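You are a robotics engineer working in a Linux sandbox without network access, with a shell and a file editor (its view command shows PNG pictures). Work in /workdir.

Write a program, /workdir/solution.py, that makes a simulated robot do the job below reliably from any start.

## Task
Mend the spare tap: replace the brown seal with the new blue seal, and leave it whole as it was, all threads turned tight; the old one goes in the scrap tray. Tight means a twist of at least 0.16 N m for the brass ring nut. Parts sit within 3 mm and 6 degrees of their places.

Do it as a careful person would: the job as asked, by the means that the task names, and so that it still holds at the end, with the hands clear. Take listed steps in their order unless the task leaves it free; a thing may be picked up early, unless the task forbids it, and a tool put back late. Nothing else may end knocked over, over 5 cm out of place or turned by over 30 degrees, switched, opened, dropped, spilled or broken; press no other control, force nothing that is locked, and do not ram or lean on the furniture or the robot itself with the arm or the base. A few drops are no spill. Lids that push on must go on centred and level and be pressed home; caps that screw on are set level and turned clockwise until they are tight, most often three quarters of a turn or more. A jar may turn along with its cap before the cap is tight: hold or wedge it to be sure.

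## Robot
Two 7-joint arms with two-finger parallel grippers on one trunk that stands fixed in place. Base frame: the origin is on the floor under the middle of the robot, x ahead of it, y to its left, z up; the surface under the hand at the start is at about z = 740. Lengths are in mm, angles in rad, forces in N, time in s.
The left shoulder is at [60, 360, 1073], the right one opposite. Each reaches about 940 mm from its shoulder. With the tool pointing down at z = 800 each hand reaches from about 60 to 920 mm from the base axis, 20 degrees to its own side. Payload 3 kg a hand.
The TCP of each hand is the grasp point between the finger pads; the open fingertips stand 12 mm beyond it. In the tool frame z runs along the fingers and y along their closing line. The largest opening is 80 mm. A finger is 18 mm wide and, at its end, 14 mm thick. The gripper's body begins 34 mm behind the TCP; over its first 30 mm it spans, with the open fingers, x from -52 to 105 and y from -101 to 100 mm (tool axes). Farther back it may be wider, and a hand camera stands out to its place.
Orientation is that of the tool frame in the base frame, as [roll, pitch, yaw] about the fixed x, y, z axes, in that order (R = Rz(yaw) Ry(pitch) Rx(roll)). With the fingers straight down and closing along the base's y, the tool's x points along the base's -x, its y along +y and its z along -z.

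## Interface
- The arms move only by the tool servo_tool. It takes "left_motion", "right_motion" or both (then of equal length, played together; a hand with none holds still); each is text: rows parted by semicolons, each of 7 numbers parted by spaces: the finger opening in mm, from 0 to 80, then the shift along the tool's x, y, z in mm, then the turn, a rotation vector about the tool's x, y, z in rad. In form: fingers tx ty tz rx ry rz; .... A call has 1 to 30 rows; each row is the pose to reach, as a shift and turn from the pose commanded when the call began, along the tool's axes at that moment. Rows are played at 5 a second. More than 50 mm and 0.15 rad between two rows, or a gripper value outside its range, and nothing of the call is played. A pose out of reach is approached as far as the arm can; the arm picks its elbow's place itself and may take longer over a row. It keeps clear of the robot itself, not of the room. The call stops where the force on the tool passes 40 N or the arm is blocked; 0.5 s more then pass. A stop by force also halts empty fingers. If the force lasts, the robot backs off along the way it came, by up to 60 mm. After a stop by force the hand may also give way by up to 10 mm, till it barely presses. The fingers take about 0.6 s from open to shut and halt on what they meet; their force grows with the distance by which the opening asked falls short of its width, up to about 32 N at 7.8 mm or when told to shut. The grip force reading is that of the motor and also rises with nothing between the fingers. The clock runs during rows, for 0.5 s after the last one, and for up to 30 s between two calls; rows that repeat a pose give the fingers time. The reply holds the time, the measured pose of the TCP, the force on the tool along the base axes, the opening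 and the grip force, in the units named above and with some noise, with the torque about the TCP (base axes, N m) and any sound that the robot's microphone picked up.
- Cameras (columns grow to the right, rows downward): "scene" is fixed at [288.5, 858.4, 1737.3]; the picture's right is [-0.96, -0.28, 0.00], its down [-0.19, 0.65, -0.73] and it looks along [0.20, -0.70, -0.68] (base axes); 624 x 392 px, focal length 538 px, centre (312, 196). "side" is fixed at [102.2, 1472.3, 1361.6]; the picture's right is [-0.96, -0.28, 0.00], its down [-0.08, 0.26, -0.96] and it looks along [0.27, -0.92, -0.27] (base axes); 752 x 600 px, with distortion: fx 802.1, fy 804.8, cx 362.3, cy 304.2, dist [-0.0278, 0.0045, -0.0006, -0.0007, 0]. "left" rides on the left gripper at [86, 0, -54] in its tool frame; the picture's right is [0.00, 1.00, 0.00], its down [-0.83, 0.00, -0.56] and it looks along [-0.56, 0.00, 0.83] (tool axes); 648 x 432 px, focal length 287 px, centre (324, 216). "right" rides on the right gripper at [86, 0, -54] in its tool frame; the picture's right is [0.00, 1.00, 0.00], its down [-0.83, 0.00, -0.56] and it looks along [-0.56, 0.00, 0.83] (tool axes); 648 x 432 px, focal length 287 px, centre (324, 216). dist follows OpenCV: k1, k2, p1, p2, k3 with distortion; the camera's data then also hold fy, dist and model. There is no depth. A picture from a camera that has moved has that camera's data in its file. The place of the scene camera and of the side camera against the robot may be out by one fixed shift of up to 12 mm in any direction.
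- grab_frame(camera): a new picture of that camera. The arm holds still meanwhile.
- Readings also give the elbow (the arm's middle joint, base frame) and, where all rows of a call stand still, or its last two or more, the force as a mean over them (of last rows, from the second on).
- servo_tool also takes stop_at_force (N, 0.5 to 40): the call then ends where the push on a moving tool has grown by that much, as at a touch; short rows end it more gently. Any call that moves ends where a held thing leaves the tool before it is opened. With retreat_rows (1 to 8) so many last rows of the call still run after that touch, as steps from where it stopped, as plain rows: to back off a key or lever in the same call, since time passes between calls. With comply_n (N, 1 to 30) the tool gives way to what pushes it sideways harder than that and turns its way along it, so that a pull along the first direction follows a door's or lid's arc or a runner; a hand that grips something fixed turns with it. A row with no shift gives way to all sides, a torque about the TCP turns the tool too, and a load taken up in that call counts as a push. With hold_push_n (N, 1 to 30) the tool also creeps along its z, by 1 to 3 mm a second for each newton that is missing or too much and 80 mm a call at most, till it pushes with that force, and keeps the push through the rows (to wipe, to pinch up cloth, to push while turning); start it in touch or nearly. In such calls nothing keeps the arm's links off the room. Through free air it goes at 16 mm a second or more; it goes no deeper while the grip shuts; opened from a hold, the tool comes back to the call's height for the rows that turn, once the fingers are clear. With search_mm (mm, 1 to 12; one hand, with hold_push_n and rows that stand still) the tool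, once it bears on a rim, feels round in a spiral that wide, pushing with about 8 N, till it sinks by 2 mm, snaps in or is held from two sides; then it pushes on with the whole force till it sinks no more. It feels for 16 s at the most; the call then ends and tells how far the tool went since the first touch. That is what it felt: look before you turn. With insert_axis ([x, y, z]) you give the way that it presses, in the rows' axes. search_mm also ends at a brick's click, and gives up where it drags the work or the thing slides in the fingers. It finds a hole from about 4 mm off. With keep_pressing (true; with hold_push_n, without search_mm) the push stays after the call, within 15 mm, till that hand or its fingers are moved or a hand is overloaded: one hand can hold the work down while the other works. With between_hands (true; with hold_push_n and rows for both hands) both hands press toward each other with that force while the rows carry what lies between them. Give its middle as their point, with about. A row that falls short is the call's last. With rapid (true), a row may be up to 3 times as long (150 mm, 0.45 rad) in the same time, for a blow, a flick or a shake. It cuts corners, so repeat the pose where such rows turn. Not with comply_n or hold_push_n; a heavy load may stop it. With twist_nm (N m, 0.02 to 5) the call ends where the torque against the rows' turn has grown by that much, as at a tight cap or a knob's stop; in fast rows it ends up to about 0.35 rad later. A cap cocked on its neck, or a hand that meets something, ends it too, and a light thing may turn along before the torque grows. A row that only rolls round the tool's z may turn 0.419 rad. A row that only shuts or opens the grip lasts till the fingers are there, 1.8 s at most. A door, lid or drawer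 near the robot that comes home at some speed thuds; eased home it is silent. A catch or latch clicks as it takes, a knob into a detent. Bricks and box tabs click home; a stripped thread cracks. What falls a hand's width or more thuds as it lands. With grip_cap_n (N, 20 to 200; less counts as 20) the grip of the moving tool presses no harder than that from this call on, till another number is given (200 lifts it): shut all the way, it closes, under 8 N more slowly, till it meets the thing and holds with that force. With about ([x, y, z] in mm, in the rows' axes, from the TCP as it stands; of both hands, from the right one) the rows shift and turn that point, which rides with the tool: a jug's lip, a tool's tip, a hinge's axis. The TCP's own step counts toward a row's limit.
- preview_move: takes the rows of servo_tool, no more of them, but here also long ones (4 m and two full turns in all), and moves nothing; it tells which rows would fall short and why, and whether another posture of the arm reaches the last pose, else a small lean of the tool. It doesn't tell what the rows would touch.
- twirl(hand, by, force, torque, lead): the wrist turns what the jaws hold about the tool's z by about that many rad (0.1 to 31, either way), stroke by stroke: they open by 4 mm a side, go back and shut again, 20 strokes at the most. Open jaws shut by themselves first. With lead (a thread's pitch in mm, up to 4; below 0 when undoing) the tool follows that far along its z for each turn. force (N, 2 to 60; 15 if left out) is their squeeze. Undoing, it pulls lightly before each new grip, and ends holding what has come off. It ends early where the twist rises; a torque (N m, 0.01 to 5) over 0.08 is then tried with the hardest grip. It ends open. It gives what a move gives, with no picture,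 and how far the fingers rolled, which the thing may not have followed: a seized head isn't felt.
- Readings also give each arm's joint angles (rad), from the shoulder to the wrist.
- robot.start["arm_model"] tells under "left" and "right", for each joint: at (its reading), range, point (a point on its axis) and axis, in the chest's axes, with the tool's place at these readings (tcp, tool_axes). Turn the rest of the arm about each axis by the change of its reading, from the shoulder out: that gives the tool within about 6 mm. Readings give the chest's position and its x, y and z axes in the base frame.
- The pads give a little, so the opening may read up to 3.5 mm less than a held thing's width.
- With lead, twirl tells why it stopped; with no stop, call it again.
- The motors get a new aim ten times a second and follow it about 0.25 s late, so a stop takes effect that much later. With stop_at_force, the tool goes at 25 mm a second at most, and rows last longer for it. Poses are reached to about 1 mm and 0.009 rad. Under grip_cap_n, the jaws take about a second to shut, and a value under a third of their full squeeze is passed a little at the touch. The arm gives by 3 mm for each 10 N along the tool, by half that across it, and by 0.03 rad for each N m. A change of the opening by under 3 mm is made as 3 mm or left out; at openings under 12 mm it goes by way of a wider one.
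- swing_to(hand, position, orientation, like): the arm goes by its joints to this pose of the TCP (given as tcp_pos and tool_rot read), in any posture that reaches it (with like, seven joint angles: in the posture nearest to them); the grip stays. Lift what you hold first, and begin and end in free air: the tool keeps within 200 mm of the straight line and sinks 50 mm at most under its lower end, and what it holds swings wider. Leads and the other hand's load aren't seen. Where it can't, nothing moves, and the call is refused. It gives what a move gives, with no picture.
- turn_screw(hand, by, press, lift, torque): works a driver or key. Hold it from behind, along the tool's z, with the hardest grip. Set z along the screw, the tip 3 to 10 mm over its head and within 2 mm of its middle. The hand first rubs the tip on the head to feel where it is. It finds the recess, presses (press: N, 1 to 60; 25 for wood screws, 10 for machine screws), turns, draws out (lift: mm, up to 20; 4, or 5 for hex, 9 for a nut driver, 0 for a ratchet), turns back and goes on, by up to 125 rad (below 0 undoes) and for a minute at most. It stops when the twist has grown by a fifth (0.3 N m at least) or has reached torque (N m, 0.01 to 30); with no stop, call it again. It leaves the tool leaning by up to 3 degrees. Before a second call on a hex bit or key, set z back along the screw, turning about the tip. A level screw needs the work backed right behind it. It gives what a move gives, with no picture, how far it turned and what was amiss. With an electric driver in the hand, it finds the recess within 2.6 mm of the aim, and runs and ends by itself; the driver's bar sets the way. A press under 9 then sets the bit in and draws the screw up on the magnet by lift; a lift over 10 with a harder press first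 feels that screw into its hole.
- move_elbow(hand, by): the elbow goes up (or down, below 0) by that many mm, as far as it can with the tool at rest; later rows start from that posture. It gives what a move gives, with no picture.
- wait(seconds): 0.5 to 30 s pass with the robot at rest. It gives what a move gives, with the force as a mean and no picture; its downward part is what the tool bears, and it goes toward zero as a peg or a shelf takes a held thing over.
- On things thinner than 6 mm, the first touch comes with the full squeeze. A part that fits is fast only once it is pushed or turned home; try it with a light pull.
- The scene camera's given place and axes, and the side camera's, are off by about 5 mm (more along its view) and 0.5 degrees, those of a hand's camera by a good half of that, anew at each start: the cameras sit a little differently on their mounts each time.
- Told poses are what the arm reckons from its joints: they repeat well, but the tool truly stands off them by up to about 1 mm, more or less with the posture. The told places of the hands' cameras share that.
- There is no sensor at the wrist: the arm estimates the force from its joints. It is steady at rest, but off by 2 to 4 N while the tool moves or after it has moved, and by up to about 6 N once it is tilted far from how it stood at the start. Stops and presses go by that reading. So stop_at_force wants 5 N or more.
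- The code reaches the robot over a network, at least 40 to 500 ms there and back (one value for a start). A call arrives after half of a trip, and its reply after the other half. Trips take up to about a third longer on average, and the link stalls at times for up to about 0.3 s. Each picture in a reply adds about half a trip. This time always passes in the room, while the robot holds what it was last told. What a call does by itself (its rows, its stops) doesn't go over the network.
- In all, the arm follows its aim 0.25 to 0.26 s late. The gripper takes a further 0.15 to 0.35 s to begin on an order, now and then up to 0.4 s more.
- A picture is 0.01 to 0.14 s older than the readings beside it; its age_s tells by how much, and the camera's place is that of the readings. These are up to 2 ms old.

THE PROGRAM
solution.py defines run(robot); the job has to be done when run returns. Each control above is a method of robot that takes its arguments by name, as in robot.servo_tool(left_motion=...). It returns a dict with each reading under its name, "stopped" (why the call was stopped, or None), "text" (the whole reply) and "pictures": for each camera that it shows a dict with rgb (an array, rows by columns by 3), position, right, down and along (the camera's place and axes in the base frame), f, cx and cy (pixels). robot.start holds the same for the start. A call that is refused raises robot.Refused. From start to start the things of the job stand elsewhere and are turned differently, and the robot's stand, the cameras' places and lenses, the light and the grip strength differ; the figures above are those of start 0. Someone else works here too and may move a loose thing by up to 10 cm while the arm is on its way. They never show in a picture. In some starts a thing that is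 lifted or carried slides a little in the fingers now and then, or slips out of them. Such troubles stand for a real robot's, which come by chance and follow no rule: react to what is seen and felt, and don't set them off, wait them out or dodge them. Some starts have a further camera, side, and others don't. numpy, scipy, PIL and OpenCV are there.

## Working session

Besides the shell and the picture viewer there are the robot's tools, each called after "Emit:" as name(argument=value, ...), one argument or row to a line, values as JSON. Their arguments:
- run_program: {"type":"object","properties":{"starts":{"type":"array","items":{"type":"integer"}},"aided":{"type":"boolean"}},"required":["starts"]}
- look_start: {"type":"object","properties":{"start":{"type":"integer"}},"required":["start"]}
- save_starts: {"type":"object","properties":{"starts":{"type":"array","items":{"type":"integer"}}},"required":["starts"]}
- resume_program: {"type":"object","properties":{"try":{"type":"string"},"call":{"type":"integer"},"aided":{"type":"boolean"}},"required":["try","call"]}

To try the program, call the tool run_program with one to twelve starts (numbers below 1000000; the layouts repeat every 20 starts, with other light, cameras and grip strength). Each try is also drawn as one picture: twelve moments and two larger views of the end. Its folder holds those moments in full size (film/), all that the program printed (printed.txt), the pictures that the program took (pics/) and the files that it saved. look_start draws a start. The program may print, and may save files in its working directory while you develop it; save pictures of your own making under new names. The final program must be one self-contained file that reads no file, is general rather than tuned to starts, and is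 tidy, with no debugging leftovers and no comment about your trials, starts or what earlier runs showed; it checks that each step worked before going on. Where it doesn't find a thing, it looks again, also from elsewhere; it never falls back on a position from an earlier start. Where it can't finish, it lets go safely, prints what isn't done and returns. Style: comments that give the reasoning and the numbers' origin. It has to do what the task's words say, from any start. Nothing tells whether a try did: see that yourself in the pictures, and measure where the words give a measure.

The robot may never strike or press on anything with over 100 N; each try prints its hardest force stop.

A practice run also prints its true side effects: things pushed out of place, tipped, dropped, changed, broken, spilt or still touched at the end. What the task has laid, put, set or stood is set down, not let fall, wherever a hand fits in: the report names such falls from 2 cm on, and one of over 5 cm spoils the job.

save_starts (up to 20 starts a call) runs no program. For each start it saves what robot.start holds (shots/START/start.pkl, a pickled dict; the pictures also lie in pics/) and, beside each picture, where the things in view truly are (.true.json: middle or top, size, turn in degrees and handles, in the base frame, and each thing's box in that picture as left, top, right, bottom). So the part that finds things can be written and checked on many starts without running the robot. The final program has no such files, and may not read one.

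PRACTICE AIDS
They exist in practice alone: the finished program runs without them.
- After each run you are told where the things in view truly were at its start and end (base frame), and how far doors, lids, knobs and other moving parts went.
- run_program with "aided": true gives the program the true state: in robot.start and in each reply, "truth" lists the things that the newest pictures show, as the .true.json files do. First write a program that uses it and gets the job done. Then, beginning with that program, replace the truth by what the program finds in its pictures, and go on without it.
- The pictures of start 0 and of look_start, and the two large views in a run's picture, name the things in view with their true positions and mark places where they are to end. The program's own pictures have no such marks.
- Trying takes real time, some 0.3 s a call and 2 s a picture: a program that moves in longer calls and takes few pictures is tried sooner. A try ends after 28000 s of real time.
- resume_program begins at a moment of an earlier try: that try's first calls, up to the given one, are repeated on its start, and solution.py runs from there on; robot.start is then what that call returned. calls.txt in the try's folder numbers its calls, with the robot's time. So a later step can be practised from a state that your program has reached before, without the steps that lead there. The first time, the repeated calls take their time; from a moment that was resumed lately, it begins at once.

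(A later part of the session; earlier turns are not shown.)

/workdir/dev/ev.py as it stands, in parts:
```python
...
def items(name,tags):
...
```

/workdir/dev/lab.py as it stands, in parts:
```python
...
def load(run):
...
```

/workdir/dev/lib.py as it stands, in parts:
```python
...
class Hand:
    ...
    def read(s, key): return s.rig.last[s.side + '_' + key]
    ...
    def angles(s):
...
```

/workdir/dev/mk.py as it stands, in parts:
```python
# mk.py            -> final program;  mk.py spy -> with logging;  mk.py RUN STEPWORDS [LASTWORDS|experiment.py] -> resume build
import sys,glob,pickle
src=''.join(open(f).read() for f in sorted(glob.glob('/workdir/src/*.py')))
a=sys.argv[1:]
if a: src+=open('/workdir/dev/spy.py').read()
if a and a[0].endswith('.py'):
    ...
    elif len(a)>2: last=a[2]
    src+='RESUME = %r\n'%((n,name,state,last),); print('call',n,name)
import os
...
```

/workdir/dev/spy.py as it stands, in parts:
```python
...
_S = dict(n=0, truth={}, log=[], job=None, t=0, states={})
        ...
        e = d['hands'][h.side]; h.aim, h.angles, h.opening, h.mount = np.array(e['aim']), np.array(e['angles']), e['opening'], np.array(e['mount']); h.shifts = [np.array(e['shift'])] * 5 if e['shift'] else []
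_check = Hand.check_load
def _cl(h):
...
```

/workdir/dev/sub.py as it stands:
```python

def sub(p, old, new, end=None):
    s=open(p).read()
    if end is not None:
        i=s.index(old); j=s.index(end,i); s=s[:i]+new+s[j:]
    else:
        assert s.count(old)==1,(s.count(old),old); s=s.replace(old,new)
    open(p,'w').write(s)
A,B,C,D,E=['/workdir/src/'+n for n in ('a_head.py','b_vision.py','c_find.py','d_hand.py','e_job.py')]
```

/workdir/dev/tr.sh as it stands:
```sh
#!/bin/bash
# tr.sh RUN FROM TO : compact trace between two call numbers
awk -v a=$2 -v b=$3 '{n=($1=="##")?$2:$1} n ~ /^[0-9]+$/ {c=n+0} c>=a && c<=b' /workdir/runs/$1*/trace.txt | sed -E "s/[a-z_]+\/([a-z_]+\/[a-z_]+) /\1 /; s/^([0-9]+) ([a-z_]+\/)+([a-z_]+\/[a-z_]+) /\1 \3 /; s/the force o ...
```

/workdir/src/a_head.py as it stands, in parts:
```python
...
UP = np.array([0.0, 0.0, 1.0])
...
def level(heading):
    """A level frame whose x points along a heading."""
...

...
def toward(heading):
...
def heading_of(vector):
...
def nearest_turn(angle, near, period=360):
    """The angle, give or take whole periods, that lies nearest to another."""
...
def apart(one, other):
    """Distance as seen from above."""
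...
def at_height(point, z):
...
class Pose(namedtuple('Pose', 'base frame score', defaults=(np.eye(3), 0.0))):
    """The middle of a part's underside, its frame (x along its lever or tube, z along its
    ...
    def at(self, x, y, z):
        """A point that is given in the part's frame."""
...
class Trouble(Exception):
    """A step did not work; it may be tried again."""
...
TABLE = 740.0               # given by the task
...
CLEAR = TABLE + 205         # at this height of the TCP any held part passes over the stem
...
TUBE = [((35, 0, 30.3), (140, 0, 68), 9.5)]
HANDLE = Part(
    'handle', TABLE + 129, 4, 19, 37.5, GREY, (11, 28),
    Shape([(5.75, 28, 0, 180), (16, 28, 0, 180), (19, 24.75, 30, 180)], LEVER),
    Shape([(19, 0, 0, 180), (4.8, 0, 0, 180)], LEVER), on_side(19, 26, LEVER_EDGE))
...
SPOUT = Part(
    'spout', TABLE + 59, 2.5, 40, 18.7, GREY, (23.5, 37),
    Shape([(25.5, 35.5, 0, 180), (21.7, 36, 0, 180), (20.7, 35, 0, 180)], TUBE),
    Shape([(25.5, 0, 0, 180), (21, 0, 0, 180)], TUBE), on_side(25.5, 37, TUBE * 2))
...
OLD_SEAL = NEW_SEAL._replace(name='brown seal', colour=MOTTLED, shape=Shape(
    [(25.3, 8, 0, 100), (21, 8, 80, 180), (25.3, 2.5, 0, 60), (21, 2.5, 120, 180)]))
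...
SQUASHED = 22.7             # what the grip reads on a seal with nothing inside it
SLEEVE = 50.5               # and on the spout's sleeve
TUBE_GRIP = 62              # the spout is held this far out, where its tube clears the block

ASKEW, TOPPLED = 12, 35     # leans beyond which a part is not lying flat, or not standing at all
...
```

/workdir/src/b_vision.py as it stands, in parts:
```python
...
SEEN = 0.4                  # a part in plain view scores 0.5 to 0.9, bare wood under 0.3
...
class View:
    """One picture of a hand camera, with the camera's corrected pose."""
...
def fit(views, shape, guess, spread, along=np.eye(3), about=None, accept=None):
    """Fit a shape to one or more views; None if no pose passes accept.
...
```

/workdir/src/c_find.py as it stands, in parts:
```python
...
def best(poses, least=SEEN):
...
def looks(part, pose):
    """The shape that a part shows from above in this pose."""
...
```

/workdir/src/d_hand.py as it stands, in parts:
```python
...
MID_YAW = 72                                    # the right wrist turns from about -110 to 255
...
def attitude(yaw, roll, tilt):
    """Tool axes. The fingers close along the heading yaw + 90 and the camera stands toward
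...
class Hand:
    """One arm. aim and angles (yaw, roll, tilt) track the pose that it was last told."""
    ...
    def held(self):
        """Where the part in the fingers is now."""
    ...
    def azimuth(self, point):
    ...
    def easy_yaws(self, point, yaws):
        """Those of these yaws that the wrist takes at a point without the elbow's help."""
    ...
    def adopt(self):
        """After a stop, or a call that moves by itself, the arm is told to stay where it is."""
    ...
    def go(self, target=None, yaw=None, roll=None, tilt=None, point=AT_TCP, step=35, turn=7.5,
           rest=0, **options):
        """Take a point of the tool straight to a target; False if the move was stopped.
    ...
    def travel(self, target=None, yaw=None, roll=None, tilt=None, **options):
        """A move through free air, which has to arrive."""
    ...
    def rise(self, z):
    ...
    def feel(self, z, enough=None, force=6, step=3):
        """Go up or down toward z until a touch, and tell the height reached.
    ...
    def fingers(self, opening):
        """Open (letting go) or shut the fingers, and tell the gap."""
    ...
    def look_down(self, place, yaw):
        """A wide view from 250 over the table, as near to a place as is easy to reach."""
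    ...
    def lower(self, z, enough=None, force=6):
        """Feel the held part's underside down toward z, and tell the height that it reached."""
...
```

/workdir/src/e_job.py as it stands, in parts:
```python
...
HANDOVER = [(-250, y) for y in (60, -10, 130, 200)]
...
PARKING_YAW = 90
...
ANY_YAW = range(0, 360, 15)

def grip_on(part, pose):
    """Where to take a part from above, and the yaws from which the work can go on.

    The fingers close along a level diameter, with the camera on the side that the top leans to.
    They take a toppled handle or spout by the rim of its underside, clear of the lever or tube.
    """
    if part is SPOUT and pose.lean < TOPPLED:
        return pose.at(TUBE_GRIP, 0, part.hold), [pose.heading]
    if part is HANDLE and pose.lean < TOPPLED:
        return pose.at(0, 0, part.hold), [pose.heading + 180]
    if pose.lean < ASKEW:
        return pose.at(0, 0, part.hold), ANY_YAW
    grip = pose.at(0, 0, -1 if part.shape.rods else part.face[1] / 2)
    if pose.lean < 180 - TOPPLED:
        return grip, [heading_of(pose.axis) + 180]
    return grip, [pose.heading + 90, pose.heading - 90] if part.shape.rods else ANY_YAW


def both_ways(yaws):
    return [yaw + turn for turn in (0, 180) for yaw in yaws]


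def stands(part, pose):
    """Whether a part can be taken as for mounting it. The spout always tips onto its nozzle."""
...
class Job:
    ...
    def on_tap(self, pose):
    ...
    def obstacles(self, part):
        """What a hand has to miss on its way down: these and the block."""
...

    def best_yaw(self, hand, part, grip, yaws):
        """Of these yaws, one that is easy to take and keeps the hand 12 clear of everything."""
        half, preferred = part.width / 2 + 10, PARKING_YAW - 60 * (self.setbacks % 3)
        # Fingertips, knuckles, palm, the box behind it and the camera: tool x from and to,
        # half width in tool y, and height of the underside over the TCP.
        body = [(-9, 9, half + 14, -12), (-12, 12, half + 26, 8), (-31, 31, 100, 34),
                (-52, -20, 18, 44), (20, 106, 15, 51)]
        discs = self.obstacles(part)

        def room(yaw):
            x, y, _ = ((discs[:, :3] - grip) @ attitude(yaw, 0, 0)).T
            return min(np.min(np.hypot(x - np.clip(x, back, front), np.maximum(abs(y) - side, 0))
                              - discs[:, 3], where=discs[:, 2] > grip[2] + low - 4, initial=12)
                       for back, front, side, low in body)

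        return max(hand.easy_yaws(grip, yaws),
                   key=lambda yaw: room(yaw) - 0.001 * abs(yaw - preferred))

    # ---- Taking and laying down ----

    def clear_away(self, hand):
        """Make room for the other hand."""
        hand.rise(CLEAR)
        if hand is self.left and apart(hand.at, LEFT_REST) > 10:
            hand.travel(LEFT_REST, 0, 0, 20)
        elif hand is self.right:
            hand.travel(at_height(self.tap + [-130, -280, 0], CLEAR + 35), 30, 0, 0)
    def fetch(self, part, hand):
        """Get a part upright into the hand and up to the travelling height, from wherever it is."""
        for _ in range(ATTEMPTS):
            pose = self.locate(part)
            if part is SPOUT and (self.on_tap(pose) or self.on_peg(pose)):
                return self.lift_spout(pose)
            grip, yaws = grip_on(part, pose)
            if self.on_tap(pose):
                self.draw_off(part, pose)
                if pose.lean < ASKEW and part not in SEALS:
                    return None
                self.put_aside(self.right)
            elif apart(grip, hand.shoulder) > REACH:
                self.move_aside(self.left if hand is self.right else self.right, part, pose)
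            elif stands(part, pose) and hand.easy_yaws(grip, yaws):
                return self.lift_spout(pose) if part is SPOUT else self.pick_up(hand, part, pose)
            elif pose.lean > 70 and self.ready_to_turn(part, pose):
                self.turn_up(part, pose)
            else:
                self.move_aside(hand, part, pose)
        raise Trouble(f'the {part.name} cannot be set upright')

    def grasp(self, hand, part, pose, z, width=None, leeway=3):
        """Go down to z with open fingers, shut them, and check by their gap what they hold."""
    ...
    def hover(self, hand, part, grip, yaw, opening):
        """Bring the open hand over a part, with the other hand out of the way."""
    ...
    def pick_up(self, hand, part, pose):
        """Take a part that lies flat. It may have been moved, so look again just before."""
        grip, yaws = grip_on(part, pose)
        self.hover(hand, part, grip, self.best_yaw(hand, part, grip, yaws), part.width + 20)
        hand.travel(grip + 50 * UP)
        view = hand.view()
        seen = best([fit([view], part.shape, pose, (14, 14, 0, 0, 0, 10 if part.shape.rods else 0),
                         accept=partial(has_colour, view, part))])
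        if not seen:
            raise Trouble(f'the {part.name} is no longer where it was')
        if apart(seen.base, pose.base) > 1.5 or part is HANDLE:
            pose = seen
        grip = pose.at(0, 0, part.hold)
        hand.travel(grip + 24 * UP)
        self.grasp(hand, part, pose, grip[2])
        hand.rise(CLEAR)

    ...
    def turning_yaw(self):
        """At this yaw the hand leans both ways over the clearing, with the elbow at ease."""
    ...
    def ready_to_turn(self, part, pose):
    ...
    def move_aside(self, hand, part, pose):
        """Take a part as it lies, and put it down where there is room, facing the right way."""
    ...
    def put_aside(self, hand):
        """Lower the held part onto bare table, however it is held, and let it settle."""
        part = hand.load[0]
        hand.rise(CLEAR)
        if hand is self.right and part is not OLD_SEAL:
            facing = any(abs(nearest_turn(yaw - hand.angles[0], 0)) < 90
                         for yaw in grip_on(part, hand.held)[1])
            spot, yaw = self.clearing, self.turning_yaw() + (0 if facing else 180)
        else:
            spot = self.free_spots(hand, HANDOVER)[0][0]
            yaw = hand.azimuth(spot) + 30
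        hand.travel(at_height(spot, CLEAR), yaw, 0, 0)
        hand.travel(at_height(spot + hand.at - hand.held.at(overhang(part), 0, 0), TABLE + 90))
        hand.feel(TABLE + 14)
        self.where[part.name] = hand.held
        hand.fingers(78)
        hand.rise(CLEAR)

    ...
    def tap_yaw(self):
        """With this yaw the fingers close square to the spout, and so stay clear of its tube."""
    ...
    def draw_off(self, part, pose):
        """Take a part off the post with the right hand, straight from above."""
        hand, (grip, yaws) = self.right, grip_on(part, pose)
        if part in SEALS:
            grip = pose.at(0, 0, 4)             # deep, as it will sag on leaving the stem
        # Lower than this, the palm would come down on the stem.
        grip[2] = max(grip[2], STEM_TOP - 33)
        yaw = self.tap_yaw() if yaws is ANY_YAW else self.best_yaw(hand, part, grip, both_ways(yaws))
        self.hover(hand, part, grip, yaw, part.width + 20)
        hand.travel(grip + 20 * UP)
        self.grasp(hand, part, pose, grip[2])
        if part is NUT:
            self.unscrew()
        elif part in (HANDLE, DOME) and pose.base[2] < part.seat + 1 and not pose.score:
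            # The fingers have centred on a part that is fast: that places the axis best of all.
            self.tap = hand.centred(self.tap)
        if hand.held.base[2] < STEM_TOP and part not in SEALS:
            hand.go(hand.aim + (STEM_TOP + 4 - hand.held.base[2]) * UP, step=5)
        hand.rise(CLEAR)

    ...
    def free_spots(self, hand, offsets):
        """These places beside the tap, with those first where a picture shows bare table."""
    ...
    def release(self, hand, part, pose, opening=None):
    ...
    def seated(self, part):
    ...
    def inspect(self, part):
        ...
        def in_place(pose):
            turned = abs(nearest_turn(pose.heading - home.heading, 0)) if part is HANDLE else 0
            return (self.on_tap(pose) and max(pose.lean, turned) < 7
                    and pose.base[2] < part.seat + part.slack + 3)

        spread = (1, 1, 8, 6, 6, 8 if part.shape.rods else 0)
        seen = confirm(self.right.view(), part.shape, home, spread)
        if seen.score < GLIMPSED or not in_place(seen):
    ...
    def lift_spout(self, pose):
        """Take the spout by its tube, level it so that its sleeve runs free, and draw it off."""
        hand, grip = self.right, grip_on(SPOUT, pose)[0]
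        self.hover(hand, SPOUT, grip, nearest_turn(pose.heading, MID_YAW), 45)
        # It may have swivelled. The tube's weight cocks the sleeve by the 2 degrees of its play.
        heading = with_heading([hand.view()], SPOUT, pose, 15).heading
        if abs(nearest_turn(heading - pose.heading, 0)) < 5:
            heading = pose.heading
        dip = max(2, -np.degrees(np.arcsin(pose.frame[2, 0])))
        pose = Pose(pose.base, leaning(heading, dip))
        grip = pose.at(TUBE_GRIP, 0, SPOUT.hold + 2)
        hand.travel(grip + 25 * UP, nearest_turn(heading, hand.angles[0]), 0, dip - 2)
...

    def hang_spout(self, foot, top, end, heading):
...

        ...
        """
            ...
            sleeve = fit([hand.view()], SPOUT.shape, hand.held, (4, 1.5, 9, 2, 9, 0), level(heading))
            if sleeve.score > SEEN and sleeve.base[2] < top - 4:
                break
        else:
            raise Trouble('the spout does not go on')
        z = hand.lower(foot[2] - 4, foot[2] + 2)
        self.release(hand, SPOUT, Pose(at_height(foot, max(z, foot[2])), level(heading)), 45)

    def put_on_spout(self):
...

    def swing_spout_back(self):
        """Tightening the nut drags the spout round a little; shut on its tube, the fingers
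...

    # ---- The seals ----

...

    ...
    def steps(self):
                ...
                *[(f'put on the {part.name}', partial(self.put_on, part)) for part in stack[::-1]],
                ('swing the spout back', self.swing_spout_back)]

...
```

```bash
cd /workdir && cat > /tmp/ed.py <<'EOF'
exec(open('dev/sub.py').read())
# --- swing back both spout and handle
sub(E,'    def swing_spout_back(self):','''    def swing_back(self, part, x, z, width):
        """The nut drags the spout round a little, and the handle may turn as it goes on. Shut on
        the tube or lever at (x, z), the fingers centre it where it stood."""
        hand, home = self.right, self.seated(part)
        grip = home.at(x, 0, z)
        self.hover(hand, part, grip, nearest_turn(home.heading + 180, MID_YAW), 78)
        hand.travel(grip + 30 * UP)
        self.grasp(hand, part, home, grip[2], width)
        self.release(hand, part, home, 45)

''','    # ---- The seals ----')
sub(E,"""                ('swing the spout back', self.swing_spout_back)]""",
"""                ('swing the spout back', partial(self.swing_back, SPOUT, 115, 59, SPOUT.width)),
                ('swing the lever back', partial(self.swing_back, HANDLE, 72, 31, LEVER_WIDTH))]""")
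sub(A,"SLEEVE = 50.5               # and on the spout's sleeve\n","SLEEVE, LEVER_WIDTH = 50.5, 15  # and on the spout's sleeve and the handle's lever\n")
sub(E,'''            turned = abs(nearest_turn(pose.heading - home.heading, 0)) if part is HANDLE else 0
            return (self.on_tap(pose) and max(pose.lean, turned) < 7
                    and pose.base[2] < part.seat + part.slack + 3)

        spread = (1, 1, 8, 6, 6, 8 if part.shape.rods else 0)
''','''            return self.on_tap(pose) and pose.lean < 7 and pose.base[2] < part.seat + part.slack + 3

        spread = (1, 1, 8, 6, 6, 10 if part.shape.rods else 0)
''')
# --- jam on the post
sub(E,'''            if sleeve.score > SEEN and sleeve.base[2] < top - 4:
                break
        else:
            raise Trouble('the spout does not go on')
        z = hand.lower(foot[2] - 4, foot[2] + 2)
        self.release(hand, SPOUT, Pose(at_height(foot, max(z, foot[2])), level(heading)), 45)
''','''            if (sleeve.score > SEEN and sleeve.base[2] < top - 4
                    and hand.lower(foot[2] - 4, foot[2] + 2) < foot[2] + 10):
                self.release(hand, SPOUT, Pose(foot, level(heading)), 45)
                return
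        raise Trouble('the spout does not go on')
''')
# --- left camera is not calibrated
sub(E,'''        if apart(seen.base, pose.base) > 1.5 or part is HANDLE:
            pose = seen
''','''        # The left camera is not calibrated, and may be 6 off.
        if apart(seen.base, pose.base) > (1.5 if hand is self.right else 8) or part is HANDLE:
            pose = seen
''')
# --- grips
sub(E,'def grip_on(part, pose):','''def rim_grip(part, pose):
    """Where to take a part by its round body, and the yaws from which the work can go on.

    The fingers close along a level diameter, with the camera on the side that the top leans to.
    They take a toppled handle or spout by the rim of its underside, clear of the lever or tube.
    """
    if part is HANDLE and pose.lean < TOPPLED:
        return pose.at(0, 0, part.hold), [pose.heading + 180]
    if pose.lean < ASKEW:
        return pose.at(0, 0, part.hold), ANY_YAW
    grip = pose.at(0, 0, -1 if part.shape.rods else part.face[1] / 2)
    if pose.lean < 180 - TOPPLED:
        return grip, [heading_of(pose.axis) + 180]
    return grip, [pose.heading + 90, pose.heading - 90] if part.shape.rods else ANY_YAW


def carrying_grip(part, pose):
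    """The same for lifting a part; the spout is taken by its tube, which is nearer its weight."""
    if part is not SPOUT:
        return rim_grip(part, pose)
    start, end, _ = TUBE[0]
    return pose.at(TUBE_GRIP, 0, part.hold), [heading_of(pose.at(*end) - pose.at(*start))]


def next_yaws(part, pose):
    """The yaws for what comes next: turning a part up if it lies, else taking it to the tap."""
    return (rim_grip if pose.lean > TOPPLED else carrying_grip)(part, pose)[1]


def hand_underside(width):
    """Points on the open hand in the tool frame, from the task's figures and the pictures."""
    # Fingertips, knuckles, palm, the box behind it, the camera: x from and to, half of y, and z.
    faces = [(-9, 9, width / 2 + 24, 12), (-12, 12, width / 2 + 36, -8), (-31, 31, 100, -34),
             (-52, -20, 18, -44), (20, 106, 15, -51)]
    return np.array([(x, y, z) for back, front, side, z in faces
                     for x in np.linspace(back, front, 6) for y in np.linspace(-side, side, 15)])


''','def both_ways(')
sub(E,'    def best_yaw(self','''    def way_in(self, hand, part, grip, yaws, tilts=(0,)):
        """Of these yaws and tilts, the easiest that keep the hand 12 clear of everything on its
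        way down, or else as clear as can be; and that clearance."""
        discs, underside = self.obstacles(part), hand_underside(part.width)
        preferred = PARKING_YAW - 60 * (self.setbacks % 3)

        def room(yaw, tilt):
            points = (grip + underside @ attitude(yaw, 0, tilt).T)[:, None]
            return np.min(apart(points, discs[:, :3]) - discs[:, 3],
                          where=discs[:, 2] > points[..., 2] - 4, initial=12)

        ways = [(yaw, tilt, room(yaw, tilt)) for yaw in hand.easy_yaws(grip, yaws) for tilt in tilts]
        return max(ways, key=lambda way: way[2] - 0.3 * abs(way[1]) - 0.001 * abs(way[0] - preferred),
                   default=(None, None, -np.inf))

''','    # ---- Taking and laying down ----')
sub(E,"""            grip, yaws = grip_on(part, pose)
            if self.on_tap(pose):""","""            grip, yaws = carrying_grip(part, pose)
            if self.on_tap(pose):""")
sub(E,"            elif stands(part, pose) and hand.easy_yaws(grip, yaws):","            elif stands(part, pose) and self.way_in(hand, part, grip, yaws)[2] > -3:")
sub(E,'''        grip, yaws = grip_on(part, pose)
        self.hover(hand, part, grip, self.best_yaw(hand, part, grip, yaws), part.width + 20)
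''','''        grip, yaws = carrying_grip(part, pose)
        self.hover(hand, part, grip, self.way_in(hand, part, grip, yaws)[0], part.width + 20)
''')
sub(E,'''        grip, yaws = grip_on(part, pose)
        return (apart(grip, self.clearing)''','''        grip, yaws = rim_grip(part, pose)
        return (apart(grip, self.clearing)''')
sub(E,'''        grip, yaws = grip_on(part, pose)
        yaw = self.best_yaw(hand, part, grip, both_ways(yaws))
''','''        grip, yaws = carrying_grip(part, pose)
        # On the block, a part is too near the tap for an upright hand.
        yaw, tilt, _ = self.way_in(hand, part, grip, both_ways(yaws), (0, -25, 45))
        self.hover(hand, part, grip, yaw, part.width + 20)
        hand.travel(tilt=tilt)
        hand.travel(grip + 40 * UP)
        self.grasp(hand, part, pose, max(grip[2], TABLE + (17 if tilt else 14)), leeway=6)
        self.put_aside(hand)

    def put_aside(self, hand):
        """Lower the held part onto bare table, however it is held, and let it settle."""
        part = hand.load[0]
        hand.rise(CLEAR)
        if hand is self.right and part is not OLD_SEAL:
            yaws = [nearest_turn(hand.angles[0] + self.turning_yaw() - yaw, MID_YAW)
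                    for yaw in next_yaws(part, hand.held)]
            spot, yaw = self.clearing, min(yaws, key=abs)
        else:
            spot = self.free_spots(hand, HANDOVER)[0][0]
            yaw = hand.azimuth(spot) + 30
        hand.travel(at_height(spot, CLEAR), yaw)
''','        hand.travel(at_height(spot + hand.at - hand.held.at(')
sub(E,'''        grip, yaws = grip_on(part, pose)
        yaw = min((nearest''','''        grip, yaws = rim_grip(part, pose)
        yaw = min((nearest''')
sub(E,"hand, (grip, yaws) = self.right, grip_on(part, pose)","hand, (grip, yaws) = self.right, rim_grip(part, pose)")
sub(E,"yaw = self.tap_yaw() if yaws is ANY_YAW else self.best_yaw(hand, part, grip, both_ways(yaws))","yaw = self.tap_yaw() if yaws is ANY_YAW else self.way_in(hand, part, grip, both_ways(yaws))[0]")
sub(E,"hand, grip = self.right, grip_on(SPOUT, pose)[0]","hand, grip = self.right, carrying_grip(SPOUT, pose)[0]")
EOF
python /tmp/ed.py; grep -n "grip_on\|best_yaw" src/*.py; sed -n '/def move_aside/,/def turn_up/p' src/e_job.py
```

```text
    def move_aside(self, hand, part, pose):
        """Take a part as it lies, and put it down where there is room, facing the right way."""
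        grip, yaws = carrying_grip(part, pose)
        # On the block, a part is too near the tap for an upright hand.
        yaw, tilt, _ = self.way_in(hand, part, grip, both_ways(yaws), (0, -25, 45))
        self.hover(hand, part, grip, yaw, part.width + 20)
        hand.travel(tilt=tilt)
        hand.travel(grip + 40 * UP)
        self.grasp(hand, part, pose, max(grip[2], TABLE + (17 if tilt else 14)), leeway=6)
        self.put_aside(hand)

    def put_aside(self, hand):
        """Lower the held part onto bare table, however it is held, and let it settle."""
        part = hand.load[0]
        hand.rise(CLEAR)
        if hand is self.right and part is not OLD_SEAL:
            yaws = [nearest_turn(hand.angles[0] + self.turning_yaw() - yaw, MID_YAW)
                    for yaw in next_yaws(part, hand.held)]
            spot, yaw = self.clearing, min(yaws, key=abs)
        else:
            spot = self.free_spots(hand, HANDOVER)[0][0]
            yaw = hand.azimuth(spot) + 30
        hand.travel(at_height(spot, CLEAR), yaw)
        hand.travel(at_height(spot + hand.at - hand.held.at(overhang(part), 0, 0), TABLE + 90))
        hand.feel(TABLE + 14)
        self.where[part.name] = hand.held
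        hand.fingers(78)
        hand.rise(CLEAR)

    def turn_up(self, part, pose):
```

```bash
cd /workdir && cat > /tmp/ed.py <<'EOF'
exec(open('dev/sub.py').read())
sub(E,"        yaw = self.tap_yaw() if yaws is ANY_YAW else self.way_in(hand, part, grip, both_ways(yaws))[0]\n",
'''        if pose.lean > ASKEW:
            yaw = self.way_in(hand, part, grip, both_ways(yaws))[0]
        else:
            yaw = nearest_turn(yaws[0], MID_YAW) if part is HANDLE else self.tap_yaw()
''')
sub('dev/mk.py',"    src+='RESUME = %r",'''    import base64,json
    d=glob.glob('/workdir/runs/'+a[0]+'*')[0]; L=pickle.load(open(d+'/log.pkl','rb')); pics=sorted(glob.glob(d+'/pics/*.png')); pics=pics[len(pics)-len(L):]
    ov=[]
    for e,p in zip(L,pics):
        if e['tag'].startswith('survey') and 'overview' in e['tag']:
            j=json.load(open(p[:-4]+'.json')); j=j['camera'] if isinstance(j.get('camera'),dict) else j
            ov.append((base64.b64encode(open(p,'rb').read()).decode(),{k:j[k] for k in ('f','cx','cy','position','right','down','along')}))
    q=pickle.load(open(d+'/q.pkl','rb'))
    state=dict(state,overviews=ov,joints={'left':[0.168,-0.26,0.134,2.361,0.04,1.04,0.278],'right':[0.199,0.002,0.077,2.021,0.0,1.117,0.274]})
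    if os.environ.get('CALL'):
        n=int(os.environ['CALL']); state['lostnow']=os.environ['LOST']; state['angles']={s:[x for x in q if x[1]==s and x[0]<=n][-1][5] for s in ('left','right')}
    src+='RESUME = %r''')
sub('dev/mk.py',"import sys,glob,pickle","import sys,glob,pickle,os")
sub('dev/spy.py',"_check = Hand.check_load",'''    import base64
    for data, j in d.get('overviews', []):
        s.overviews.append(View(dict(j, rgb=cv2.imdecode(np.frombuffer(base64.b64decode(data), np.uint8), 1)[:, :, ::-1]), s.right.shift, s.right.mount))
    for h in (s.left, s.right):
        h.robot.start = dict(h.robot.start); h.robot.start[h.side + '_joint angles'] = d['joints'][h.side]
        if 'lostnow' in d:
            h.angles[0] = 72; h.adopt(); h.opening = min(h.gap, 80); s.lost.add(d['lostnow'])
_check = Hand.check_load''')
EOF
python /tmp/ed.py; python dev/mk.py 066_start37 "put on the spout" "put on the spout"
```

```text
call 203 put on the spout
```

Emit:
resume_program(
  try="066_start37",
  call=203,
  aided=true,
)

```text
start 37: the program ran to its end; ended at 1085 s after 162 calls; force stops 0; side effects: none; picture: runs/068_start37/film.png
truly, at the start (base frame, mm): foot gasket middle [685.0, -100.0, 777.0], turned -90.0 degrees; foot flange middle [685.0, -100.0, 785.0], turned -90.0 degrees; blue seal middle [493.0, 6.0, 756.0], turned -126.0 degrees; swivel spout middle [621.0, -55.0, 839.0], turned 145.0 degrees; slip ring middle [685.0, -99.0, 840.0], turned -90.0 degrees; dome cover middle [685.0, -100.0, 856.0], turned -90.0 degrees; chrome handle middle [685.0, -137.0, 887.0], turned -90.0 degrees; brown seal middle [685.0, -100.0, 795.0], turned -90.0 degrees; scrap top [755.0, 110.0, 744.0], turned -90.0 degrees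; scrap tray middle [755.0, 110.0, 751.0], turned -90.0 degrees; ring rest middle [534.0, 62.0, 746.0], turned -126.0 degrees; swan neck spout middle [675.0, 380.0, 810.0], turned -90.0 degrees; blue knob middle [575.0, 390.0, 753.0], turned -90.0 degrees
truly, at the end (base frame, mm): foot gasket middle [685.0, -100.0, 777.0], turned -90.0 degrees; foot flange middle [685.0, -100.0, 785.0], turned -90.0 degrees; blue seal middle [686.0, -100.0, 795.0], turned 55.0 degrees; swivel spout middle [621.0, -53.0, 838.0], turned 144.0 degrees; slip ring middle [527.0, -193.0, 744.0], turned -138.0 degrees; valve cartridge middle [685.0, -100.0, 853.0], turned -90.0 degrees; brass ring nut middle [535.0, -271.0, 748.0], turned -103.0 degrees; dome cover middle [535.0, -344.0, 752.0], turned -144.0 degrees; chrome handle middle [535.0, -457.0, 758.0], turned -90.0 degrees; brown seal middle [756.0, 113.0, 748.0], turned -86.0 degrees; scrap top [755.0, 110.0, 744.0], turned -90.0 degrees; ring rest middle [531.0, 62.0, 746.0], turned -126.0 degrees; scrap tray middle [755.0, 110.0, 751.0], turned -90.0 degrees; clear housing middle [565.0, 480.0, 804.0], turned -90.0 degrees; leaflet middle [920.0, -108.0, 873.0], turned -90.0 degrees; clear housing middle [665.0, 480.0, 804.0], turned -90.0 degrees
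Trying to put on the spout: the spout slipped out of the fingers.
  @230 spout at [  85. -373.  765.] err [ 0.3  0.6 -0.1] lean 91/90 head 177/178 score 0.62
  @254 spout at [-253. -232.  765.] err [0.  0.7 0.5] lean 91/90 head -157/-156 score 0.59
  @275 spout at [-254. -223.  766.] err [0.5 0.8 0.8] lean 91/90 head -165/-164 score 0.58
  @297 spout at [-255. -216.  766.] err [0.6 0.4 0.9] lean 92/90 head -172/-171 score 0.58
  @320 spout at [-255. -220.  748.] err [ 0.9  0.9 -1.5] lean 18/17 head 162/163 score 0.72
  @343 spout at [-345. -198.  747.] err [ 0.   0.6 -3.7] lean 19/17 head -69/-69 score 0.77
t=1085 calls=365
```

```bash
cd /workdir && dev/tr.sh 068_start37 230 345 150 | grep -v "look_\|swing\|overview\|PIC"
```

```text
 @230 spout at [85. -373. 765.] err [0.3 0.6 -0.1] lean 91/90 head 177/178 score 0.62
231 hover/rise r t533 [70.9 -399. 943.9] [68. -0. 3.1] F [0.7 0. -0.6] gap 38.4 E301,-448,1274 
232 hover/travel r t537 [25. -330.6 944.5] [-22.7 -0.1 0.1] F [1.2 -1.1 1.3] gap 38.4 E270,-402,1320 
233 move_aside/travel r t538 [25.1 -330.5 944.8] [-22.4 0. 0.2] F [2.5 -0.1 1.1] gap 38.4 E269,-401,1320 
234 move_aside/travel r t539 [25.7 -330.3 799.6] [-22.4 0. 0.2] F [0.9 0. 0.8] gap 38.4 E324,-411,1258 
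235 grasp/feel r t543 [25.3 -330.6 759.1] [-22.4 -0.1 0.2] F [0.4 -0.8 1.2] gap 38.4 E337,-412,1235 {f8} 
236 grasp/fingers r t544 [25.1 -330.8 758.9] [-22.5 -0.1 0.2] F [-0.4 -0.9 1.6] gap 19.5 E337,-412,1235 
237 put_aside/rise r t547 [24.8 -329.9 944. ] [-22.4 0. 0.2] F [0.9 -0.1 -3.1] gap 19.5 E269,-398,1321 
238 put_aside/travel r t550 [-320.3 -259.2 944.3] [-0.1 0.2 -0.1] F [0.6 -0.9 -2.7] gap 19.5 E-39,-327,1382 
239 put_aside/travel r t551 [-325.9 -219. 830. ] [-0. 0.1 0. ] F [2. 1. -2.3] gap 19.5 E111,-341,1394 
240 put_aside/feel r t556 [-326.8 -219.5 765.5] [0. 0.1 0.1] F [2.6 -1.1 -2. ] gap 19.5 E216,-349,1360 {f6} 
241 put_aside/feel r t558 [-326.7 -219.4 758.9] [0. 0. 0.1] F [1.3 -1.2 -2. ] gap 19.5 E225,-347,1354 {f6} r4 TOUCH 
242 put_aside/feel r t559 [-326.5 -219.4 759. ] [0. 0. 0.1] F [0.8 0.8 -1.4] gap 19.5 E225,-347,1354 {f6} r2 TOUCH 
243 put_aside/fingers r t561 [-326.2 -219.3 759. ] [0. 0.1 -0. ] F [0.7 2.5 0.6] gap 77.8 E225,-347,1354 
244 put_aside/rise r t564 [-327.1 -219. 945.4] [0. 0.1 -0. ] F [1.2 0.7 -0.8] gap 77.8 E-52,-316,1377 
 @254 spout at [-253. -232. 765.] err [0. 0.7 0.5] lean 91/90 head -157/-156 score 0.59
255 hover/rise r t643 [-259.9 -262.3 945. ] [91.7 -0.1 3.1] F [0.5 -1.7 -1.4] gap 70.7 E31,-357,1398 
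256 hover/travel r t648 [-253.7 -230.7 945.1] [-67.3 0. 0.2] F [1.8 -1.1 1.9] gap 70.7 E35,-309,1394 
257 turn_up/travel r t651 [-253.6 -231.3 809.1] [-67.7 -0.1 -29.9] F [-0.2 -0.1 0.2] gap 70.7 E151,-198,1341 
258 grasp/feel r t654 [-253.8 -230.4 769.8] [-67.7 -0.1 -29.8] F [0. -1.2 0.5] gap 70.7 E167,-145,1294 {f8} 
259 grasp/fingers r t656 [-253.9 -230.4 769.9] [-67.6 -0.2 -29.8] F [-0.4 1.3 2. ] gap 50.6 E168,-146,1295 
260 turn_up/rise r t657 [-253.8 -230.7 805.6] [-67.7 -0.2 -29.8] F [1.5 -0.7 -1.1] gap 49.9 E136,-160,1319 
261 turn_up/travel r t661 [-253.4 -231. 805.9] [-67.2 0.2 50. ] F [0.6 0.3 -0.2] gap 49.9 E268,-278,1311 
262 turn_up/feel r t665 [-252.8 -230.6 757.5] [-67.3 0.2 50.1] F [2.9 0.1 2.7] gap 49.9 E300,-242,1260 {f6} 
263 turn_up/fingers r t667 [-253. -230.6 756.6] [-67.3 0.2 50.1] F [0.1 -1.3 1.6] gap 77.8 E301,-242,1260 
264 fetch/turn_up r t668 [-236.2 -272. 761.9] [-67.3 0.2 50.1] F [0.6 1.3 1.8] gap 77.8 E317,-259,1247 
265 turn_up/rise r t671 [-236. -271.9 944.7] [-67.2 0.1 50. ] F [0.4 0.6 1.4] gap 77.8 E194,-301,1365 
 @275 spout at [-254. -223. 766.] err [0.5 0.8 0.8] lean 91/90 head -165/-164 score 0.58
276 hover/rise r t753 [-257.2 -254.2 945.7] [93.6 0.2 3.2] F [1.4 -1.5 0.2] gap 71.0 E34,-357,1398 
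277 hover/travel r t758 [-254.5 -223. 945.8] [-67.4 -0.1 0.1] F [0.4 -0.8 0.4] gap 71.0 E33,-305,1393 
278 hover/travel r t759 [-255. -222.2 945.7] [-74.8 -0.1 0.1] F [0.6 -1. 1.6] gap 71.0 E33,-303,1393 
279 turn_up/travel r t761 [-254.4 -222.2 810.8] [-74.6 -0.1 -30.3] F [0.2 -1.1 0.2] gap 71.0 E143,-194,1341 
280 grasp/feel r t764 [-254.6 -222.4 770.5] [-74.6 -0.1 -30.2] F [1.2 -2.6 0.7] gap 71.0 E156,-137,1291 {f8} 
281 grasp/fingers r t766 [-254.7 -222.2 770.5] [-74.7 -0.2 -30.2] F [-0.7 -0.5 0.4] gap 50.6 E156,-137,1291 
282 turn_up/rise r t768 [-255. -221.8 805.5] [-74.7 -0.3 -30.2] F [0.1 -0.7 -1.6] gap 49.9 E124,-148,1312 
283 turn_up/travel r t772 [-254.9 -221.9 805.7] [-74.5 0.2 49.9] F [0.3 0.4 -1.5] gap 49.9 E259,-273,1316 
284 turn_up/feel r t776 [-254.5 -222.1 757.8] [-74.5 -0.1 50.1] F [1.4 -0.5 1.9] gap 49.9 E294,-248,1271 {f6} 
285 turn_up/fingers r t778 [-254.5 -222.2 756.8] [-74.5 -0.1 50.1] F [1.9 1. 1.4] gap 77.8 E294,-246,1270 
286 fetch/turn_up r t779 [-243.2 -265.8 763. ] [-74.6 -0.2 50. ] F [0.3 -0.4 0.5] gap 77.8 E309,-251,1254 
287 turn_up/rise r t782 [-242.9 -264.3 944.8] [-74.6 -0.2 49.9] F [1.1 0. 1.8] gap 77.8 E176,-297,1371 
 @297 spout at [-255. -216. 766.] err [0.6 0.4 0.9] lean 92/90 head -172/-171 score 0.58
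298 hover/rise r t862 [-257.2 -242.3 945. ] [94.5 -0.2 3.2] F [1.8 -0.4 -0.7] gap 71.0 E33,-355,1398 
299 hover/travel r t868 [-255.5 -216.6 944.9] [-67.8 0.2 0.5] F [0.7 0.3 0.1] gap 71.0 E32,-306,1393 
300 hover/travel r t869 [-255.3 -214.6 944.8] [-82.5 0.2 0.2] F [0.4 -0.3 0. ] gap 71.0 E32,-296,1392 
301 turn_up/travel r t871 [-255. -213.7 810. ] [-82.4 0. -29.8] F [-0.5 0.5 1.1] gap 71.0 E141,-190,1340 
302 grasp/feel r t874 [-254.7 -213.5 770.5] [-82.4 0. -29.8] F [0.2 -0.3 1.2] gap 71.0 E150,-131,1288 {f8} 
303 grasp/fingers r t876 [-254.8 -213.4 770.5] [-82.4 -0.2 -29.7] F [-0.8 -0.2 0.8] gap 50.6 E150,-133,1289 
304 turn_up/rise r t878 [-254.8 -213.7 804.7] [-82.5 -0.1 -29.7] F [-0.3 0.5 -1.9] gap 49.9 E120,-142,1310 
305 turn_up/travel r t881 [-254.8 -213.5 805.1] [-82.5 0.5 50. ] F [1.7 -0.9 -1.4] gap 49.9 E249,-283,1328 
306 turn_up/feel r t886 [-254.7 -213.1 758. ] [-82.6 0.2 50. ] F [0.6 -1. 0.8] gap 49.9 E286,-242,1276 {f6} r17 TOUCH 
307 turn_up/feel r t887 [-255.5 -213.4 757.8] [-82.6 0.2 50.1] F [0.8 0. 1.5] gap 49.9 E286,-242,1276 {f6} 
308 turn_up/fingers r t888 [-255.4 -213.7 757. ] [-82.6 0.2 50.1] F [0.8 -1.8 2.2] gap 77.8 E286,-242,1276 
309 fetch/turn_up r t890 [-249.3 -258.6 761.7] [-82.7 0.2 50.1] F [-0.2 -0.1 2.1] gap 77.8 E302,-256,1267 
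310 turn_up/rise r t893 [-248.9 -257.7 944.7] [-82.7 0.2 50.1] F [0.9 -0.8 0.3] gap 77.8 E149,-311,1384 
 @320 spout at [-255. -220. 748.] err [0.9 0.9 -1.5] lean 18/17 head 162/163 score 0.72
321 hover/rise r t960 [-266.7 -265.3 945.3] [92. -0.2 3.1] F [1.7 -1.2 1.5] gap 39.0 E22,-356,1397 
322 hover/travel r t964 [-322.6 -198.4 944.8] [-18.3 -0.1 0.3] F [1.5 -1.1 1. ] gap 39.0 E-45,-308,1378 
323 move_aside/travel r t965 [-322.7 -198. 945. ] [-18.1 0. 0.3] F [2.7 -2. -0.9] gap 39.0 E-45,-308,1378 
324 move_aside/travel r t967 [-322.7 -198.2 807.4] [-18.2 -0.1 -0.1] F [1.1 -0.9 0.1] gap 39.0 E153,-354,1385 
325 grasp/feel r t970 [-322.8 -198. 766.7] [-18.1 -0.1 -0.1] F [0.2 -3. 2.7] gap 39.0 E219,-357,1358 {f8} 
326 grasp/fingers r t972 [-322.8 -198. 766.8] [-18.1 -0.1 -0.2] F [0.3 -2.6 2.9] gap 18.6 E219,-357,1358 
327 put_aside/rise r t975 [-323.4 -198.2 944.7] [-18.1 -0.1 -0.1] F [-0.3 -1.6 -2.2] gap 18.6 E-50,-288,1371 
328 put_aside/travel r t979 [-319.4 -260.3 945.4] [109.5 -0.1 0. ] F [-0.2 -1.5 -3.2] gap 18.6 E-40,-363,1384 
329 put_aside/travel r t980 [-318.5 -264.3 830.7] [110.1 -0.2 0. ] F [-0.3 -1.2 -2.2] gap 18.6 E115,-362,1395 
330 put_aside/feel r t986 [-318.6 -264.5 767.1] [110. -0.1 -0. ] F [0.9 -1.7 -2.4] gap 18.6 E214,-361,1361 {f6} r22 TOUCH 
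331 put_aside/feel r t987 [-318.8 -264.4 766.8] [110. -0.1 -0. ] F [0.2 -0.6 -2.7] gap 18.6 E214,-361,1361 {f6} r2 TOUCH 
332 put_aside/fingers r t989 [-318.4 -264.3 767. ] [110.1 -0.2 0. ] F [1.3 -1.3 -0.1] gap 77.8 E214,-361,1361 
333 put_aside/rise r t991 [-319.4 -264.3 945. ] [110.1 -0.2 0. ] F [0.5 -0.6 -1.1] gap 77.8 E-38,-371,1384 
 @343 spout at [-345. -198. 747.] err [0. 0.6 -3.7] lean 19/17 head -69/-69 score 0.77
344 hover/rise r t1046 [-337.4 -247.3 944.5] [96.2 0.1 3.2] F [0.7 -0.9 0.4] gap 44.8 E-67,-149,1288 
345 hover/travel r t1051 [-318. -263. 944.3] [-62.1 0. -0.1] F [0.2 -1.3 0.4] gap 44.8 E-1,-58,1181 
```

```bash
cd /workdir && head -3 runs/068_start37/calls.txt | cut -c1-150; tail -2 runs/068_start37/calls.txt | cut -c1-150; cat > dev/x7.py <<'EOF'
def show(spy, job, tag):
    spy.grab_frame(camera='scene'); spy.grab_frame(camera='right')
    t=[v for k,v in _S['truth'].items() if 'swivel' in k][0]
    print(_S['n'],tag,np.round(job.right.at-job.tap),'gap',job.right.gap,'spout',np.round(np.array(t['centre'])-job.tap),t['tilt'],t['yaw'],t.get('foot_top_z'))
def experiment(job, spy):
    hand=job.right; part=SPOUT
    pose=Pose(job.tap+[-253.4,-231.6,765.3],Rotation.from_euler('ZYX',[-157,6,90],True).as_matrix())
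    if abs(nearest_turn(heading_of(pose.axis)+180+67,0))>30: pose=Pose(pose.base,Rotation.from_euler('ZYX',[-157,6,-90],True).as_matrix())
    grip, yaws = rim_grip(part, pose)
    yaw=nearest_turn(yaws[0],-70)
    grip = grip - 5 * attitude(yaw, 0, -30)[:, 2]
    job.hover(hand, part, grip, yaw, 70)
    hand.travel(grip + 40 * UP, tilt=-30)
    job.grasp(hand, part, pose, max(grip[2], TABLE + 17), SLEEVE, leeway=4); show(spy,job,'grasped')
    hand.rise(TABLE + 65); show(spy,job,'risen')
    hand.travel(tilt=10, turn=5); show(spy,job,'half')
    hand.travel(tilt=50, turn=5); show(spy,job,'turned')
    hand.feel(TABLE + 17); show(spy,job,'down')
    hand.fingers(78); show(spy,job,'open')
    hand.go(hand.aim + 45 * toward(yaw) + 5 * UP, step=8); show(spy,job,'back')
EOF
sed -i 's|    q=pickle.load(open(d+./q.pkl.,.rb.))|    q=pickle.load(open(glob.glob("/workdir/runs/"+os.environ.get("FROM",a[0])+"*")[0]+"/q.pkl","rb"))|' dev/mk.py; FROM=068_start37 CALL=254 LOST=spout python dev/mk.py 066_start37 "put on the spout" dev/x7.py
```

```text
1 2.4 s servo_tool
2 4.3 s servo_tool
3 4.5 s grab_frame
364 1084.9 s servo_tool
365 1085.0 s grab_frameTraceback (most recent call last):
  File "/workdir/dev/mk.py", line 24, in <module>
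    n=int(os.environ['CALL']); state['lostnow']=os.environ['LOST']; state['angles']={s:[x for x in q if x[1]==s and x[0]<=n][-1][5] for s in ('left','right')}
                                                                                       ~~~~~~~~~~~~~~~~~~~~~~~~~~~~~~~~~~~~~^^^^
IndexError: list index out of range
```

```bash
cd /workdir && python - <<'EOF'
exec(open('dev/sub.py').read())
sub('dev/mk.py',"; state['angles']={s:[x for x in q if x[1]==s and x[0]<=n][-1][5] for s in ('left','right')}","")
EOF
CALL=254 LOST=spout python dev/mk.py 066_start37 "put on the spout" dev/x7.py
```

```text
call 254 put on the spout
```

Emit:
resume_program(
  try="068_start37",
  call=254,
  aided=true,
)

```text
start 37: the program ran to its end; ended at 629 s after 6 calls; force stops 0; side effects: none; picture: runs/069_start37/film.png
truly, at the start (base frame, mm): foot gasket middle [685.0, -100.0, 777.0], turned -90.0 degrees; foot flange middle [685.0, -100.0, 785.0], turned -90.0 degrees; blue seal middle [493.0, 6.0, 756.0], turned -126.0 degrees; swivel spout middle [621.0, -55.0, 839.0], turned 145.0 degrees; slip ring middle [685.0, -99.0, 840.0], turned -90.0 degrees; dome cover middle [685.0, -100.0, 856.0], turned -90.0 degrees; chrome handle middle [685.0, -137.0, 887.0], turned -90.0 degrees; brown seal middle [685.0, -100.0, 795.0], turned -90.0 degrees; scrap top [755.0, 110.0, 744.0], turned -90.0 degrees; scrap tray middle [755.0, 110.0, 751.0], turned -90.0 degrees; ring rest middle [534.0, 62.0, 746.0], turned -126.0 degrees; swan neck spout middle [675.0, 380.0, 810.0], turned -90.0 degrees; blue knob middle [575.0, 390.0, 753.0], turned -90.0 degrees
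truly, at the end (base frame, mm): foot gasket middle [685.0, -100.0, 777.0], turned -90.0 degrees; foot flange middle [685.0, -100.0, 785.0], turned -90.0 degrees; blue seal middle [686.0, -100.0, 795.0], turned 55.0 degrees; swivel spout middle [689.0, -306.0, 800.0], turned -161.0 degrees; slip ring middle [527.0, -193.0, 744.0], turned -138.0 degrees; valve cartridge middle [685.0, -100.0, 853.0], turned -90.0 degrees; brass ring nut middle [535.0, -271.0, 748.0], turned -103.0 degrees; dome cover middle [535.0, -344.0, 752.0], turned -144.0 degrees; chrome handle middle [535.0, -457.0, 758.0], turned -90.0 degrees; brown seal middle [756.0, 113.0, 748.0], turned -86.0 degrees; scrap top [755.0, 110.0, 744.0], turned -90.0 degrees; clear housing middle [565.0, 480.0, 804.0], turned -90.0 degrees; clear housing middle [665.0, 480.0, 804.0], turned -90.0 degrees; blue knob middle [575.0, 390.0, 753.0], turned -90.0 degrees; swan neck spout middle [675.0, 380.0, 810.0], turned -90.0 degrees; clear housing middle [765.0, 480.0, 804.0], turned -90.0 degrees
Traceback (most recent call last):
  File "solution.py", line 1764, in run
    else: _resume(spy)
          ~~~~~~~^^^^^
  File "solution.py", line 1771, in _resume
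    if 'experiment' in globals(): return experiment(job, spy)
                                         ~~~~~~~~~~^^^^^^^^^^
  File "solution.py", line 1788, in experiment
    job.grasp(hand, part, pose, max(grip[2], TABLE + 17), SLEEVE, leeway=4); show(spy,job,'grasped')
    ~~~~~~~~~^^^^^^^^^^^^^^^^^^^^^^^^^^^^^^^^^^^^^^^^^^^^^^^^^^^^^^^^^^^^^^
  File "solution.py", line 1189, in grasp
    raise Trouble(f'the fingers closed to {gap:.0f}, which is not the {part.name}')
<run_path>.Trouble: the fingers closed to 0, which is not the spout
t=629 calls=260
```

```bash
cd /workdir && cat > dev/x7.py <<'EOF'
def T():
    return [v for k,v in _S['truth'].items() if 'swivel' in k][0]
def show(spy, job, tag):
    spy.grab_frame(camera='scene'); spy.grab_frame(camera='right'); t=T()
    print(_S['n'],tag,np.round(job.right.at-job.tap),'gap',job.right.gap,'spout',np.round(np.array(t['centre'])-job.tap),t['tilt'],t['yaw'])
def true_pose(job):
    hand=job.right; v=hand.look_down(job.clearing,0); t=T(); c=np.array(t['centre'],float); out=[]
    for pitch,roll in ((6,90),(6,-90)) if abs(t['tilt']-90)<20 else ((17,0),) if t['tilt']<90 else ((-14,180),):
        R=Rotation.from_euler('ZYX',[t['yaw'],pitch,roll],True).as_matrix(); p=Pose(c-R@[78,0,41.5],R)
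        out.append(p._replace(score=fit([v],looks(SPOUT,p),p,(2,2,2,2,2,2)).score))
    job.where['spout']=best(out,-1); return job.where['spout']
def topple(job):
    hand=job.right; pose=job.where['spout']
    job.lift_spout(pose); hand.travel(at_height(job.clearing,CLEAR),20); hand.travel(at_height(job.clearing,TABLE+85),roll=55); hand.fingers(78); hand.rise(CLEAR); hand.travel(roll=0)
def experiment(job, spy):
    hand=job.right; part=SPOUT
    for zg,back,up,last in VARS:
        for _ in range(5):
            pose=true_pose(job) if 'done' in _S else job.where['spout']; _S['done']=1
            if pose.lean<35: topple(job)
            elif not job.ready_to_turn(part,pose): job.move_aside(hand,part,pose)
            else: break
        print('--',zg,back,up,last,'lean %.0f'%pose.lean)
        grip, yaws = rim_grip(part, pose); grip=pose.at(0,0,zg)
        yaw=min((nearest_turn(y,-70) for y in yaws),key=lambda y:abs(y+70))
        grip = grip - back * attitude(yaw, 0, -30)[:, 2]
        job.hover(hand, part, grip, yaw, 70)
        hand.travel(grip + 40 * UP, tilt=-30)
        try: job.grasp(hand, part, pose, max(grip[2], TABLE + 17), SLEEVE, leeway=4)
        except Trouble as e: print(e); hand.rise(CLEAR); continue
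        show(spy,job,'grasped')
        hand.rise(TABLE + up); show(spy,job,'risen')
        hand.travel(tilt=10, turn=5); show(spy,job,'half')
        hand.travel(tilt=last, turn=5); show(spy,job,'turned')
        hand.feel(TABLE + (17 if last<55 else 21)); show(spy,job,'down')
        hand.fingers(78); show(spy,job,'open')
        hand.go(hand.aim + 45 * toward(yaw) + 5 * UP, step=8); hand.rise(CLEAR)
VARS=[(-1,5,65,50),(4,0,65,56),(4,0,110,56)]
EOF
python dev/mk.py 066_start36 "put on the spout" dev/x7.py
```

```text
call 204 put on the spout
```

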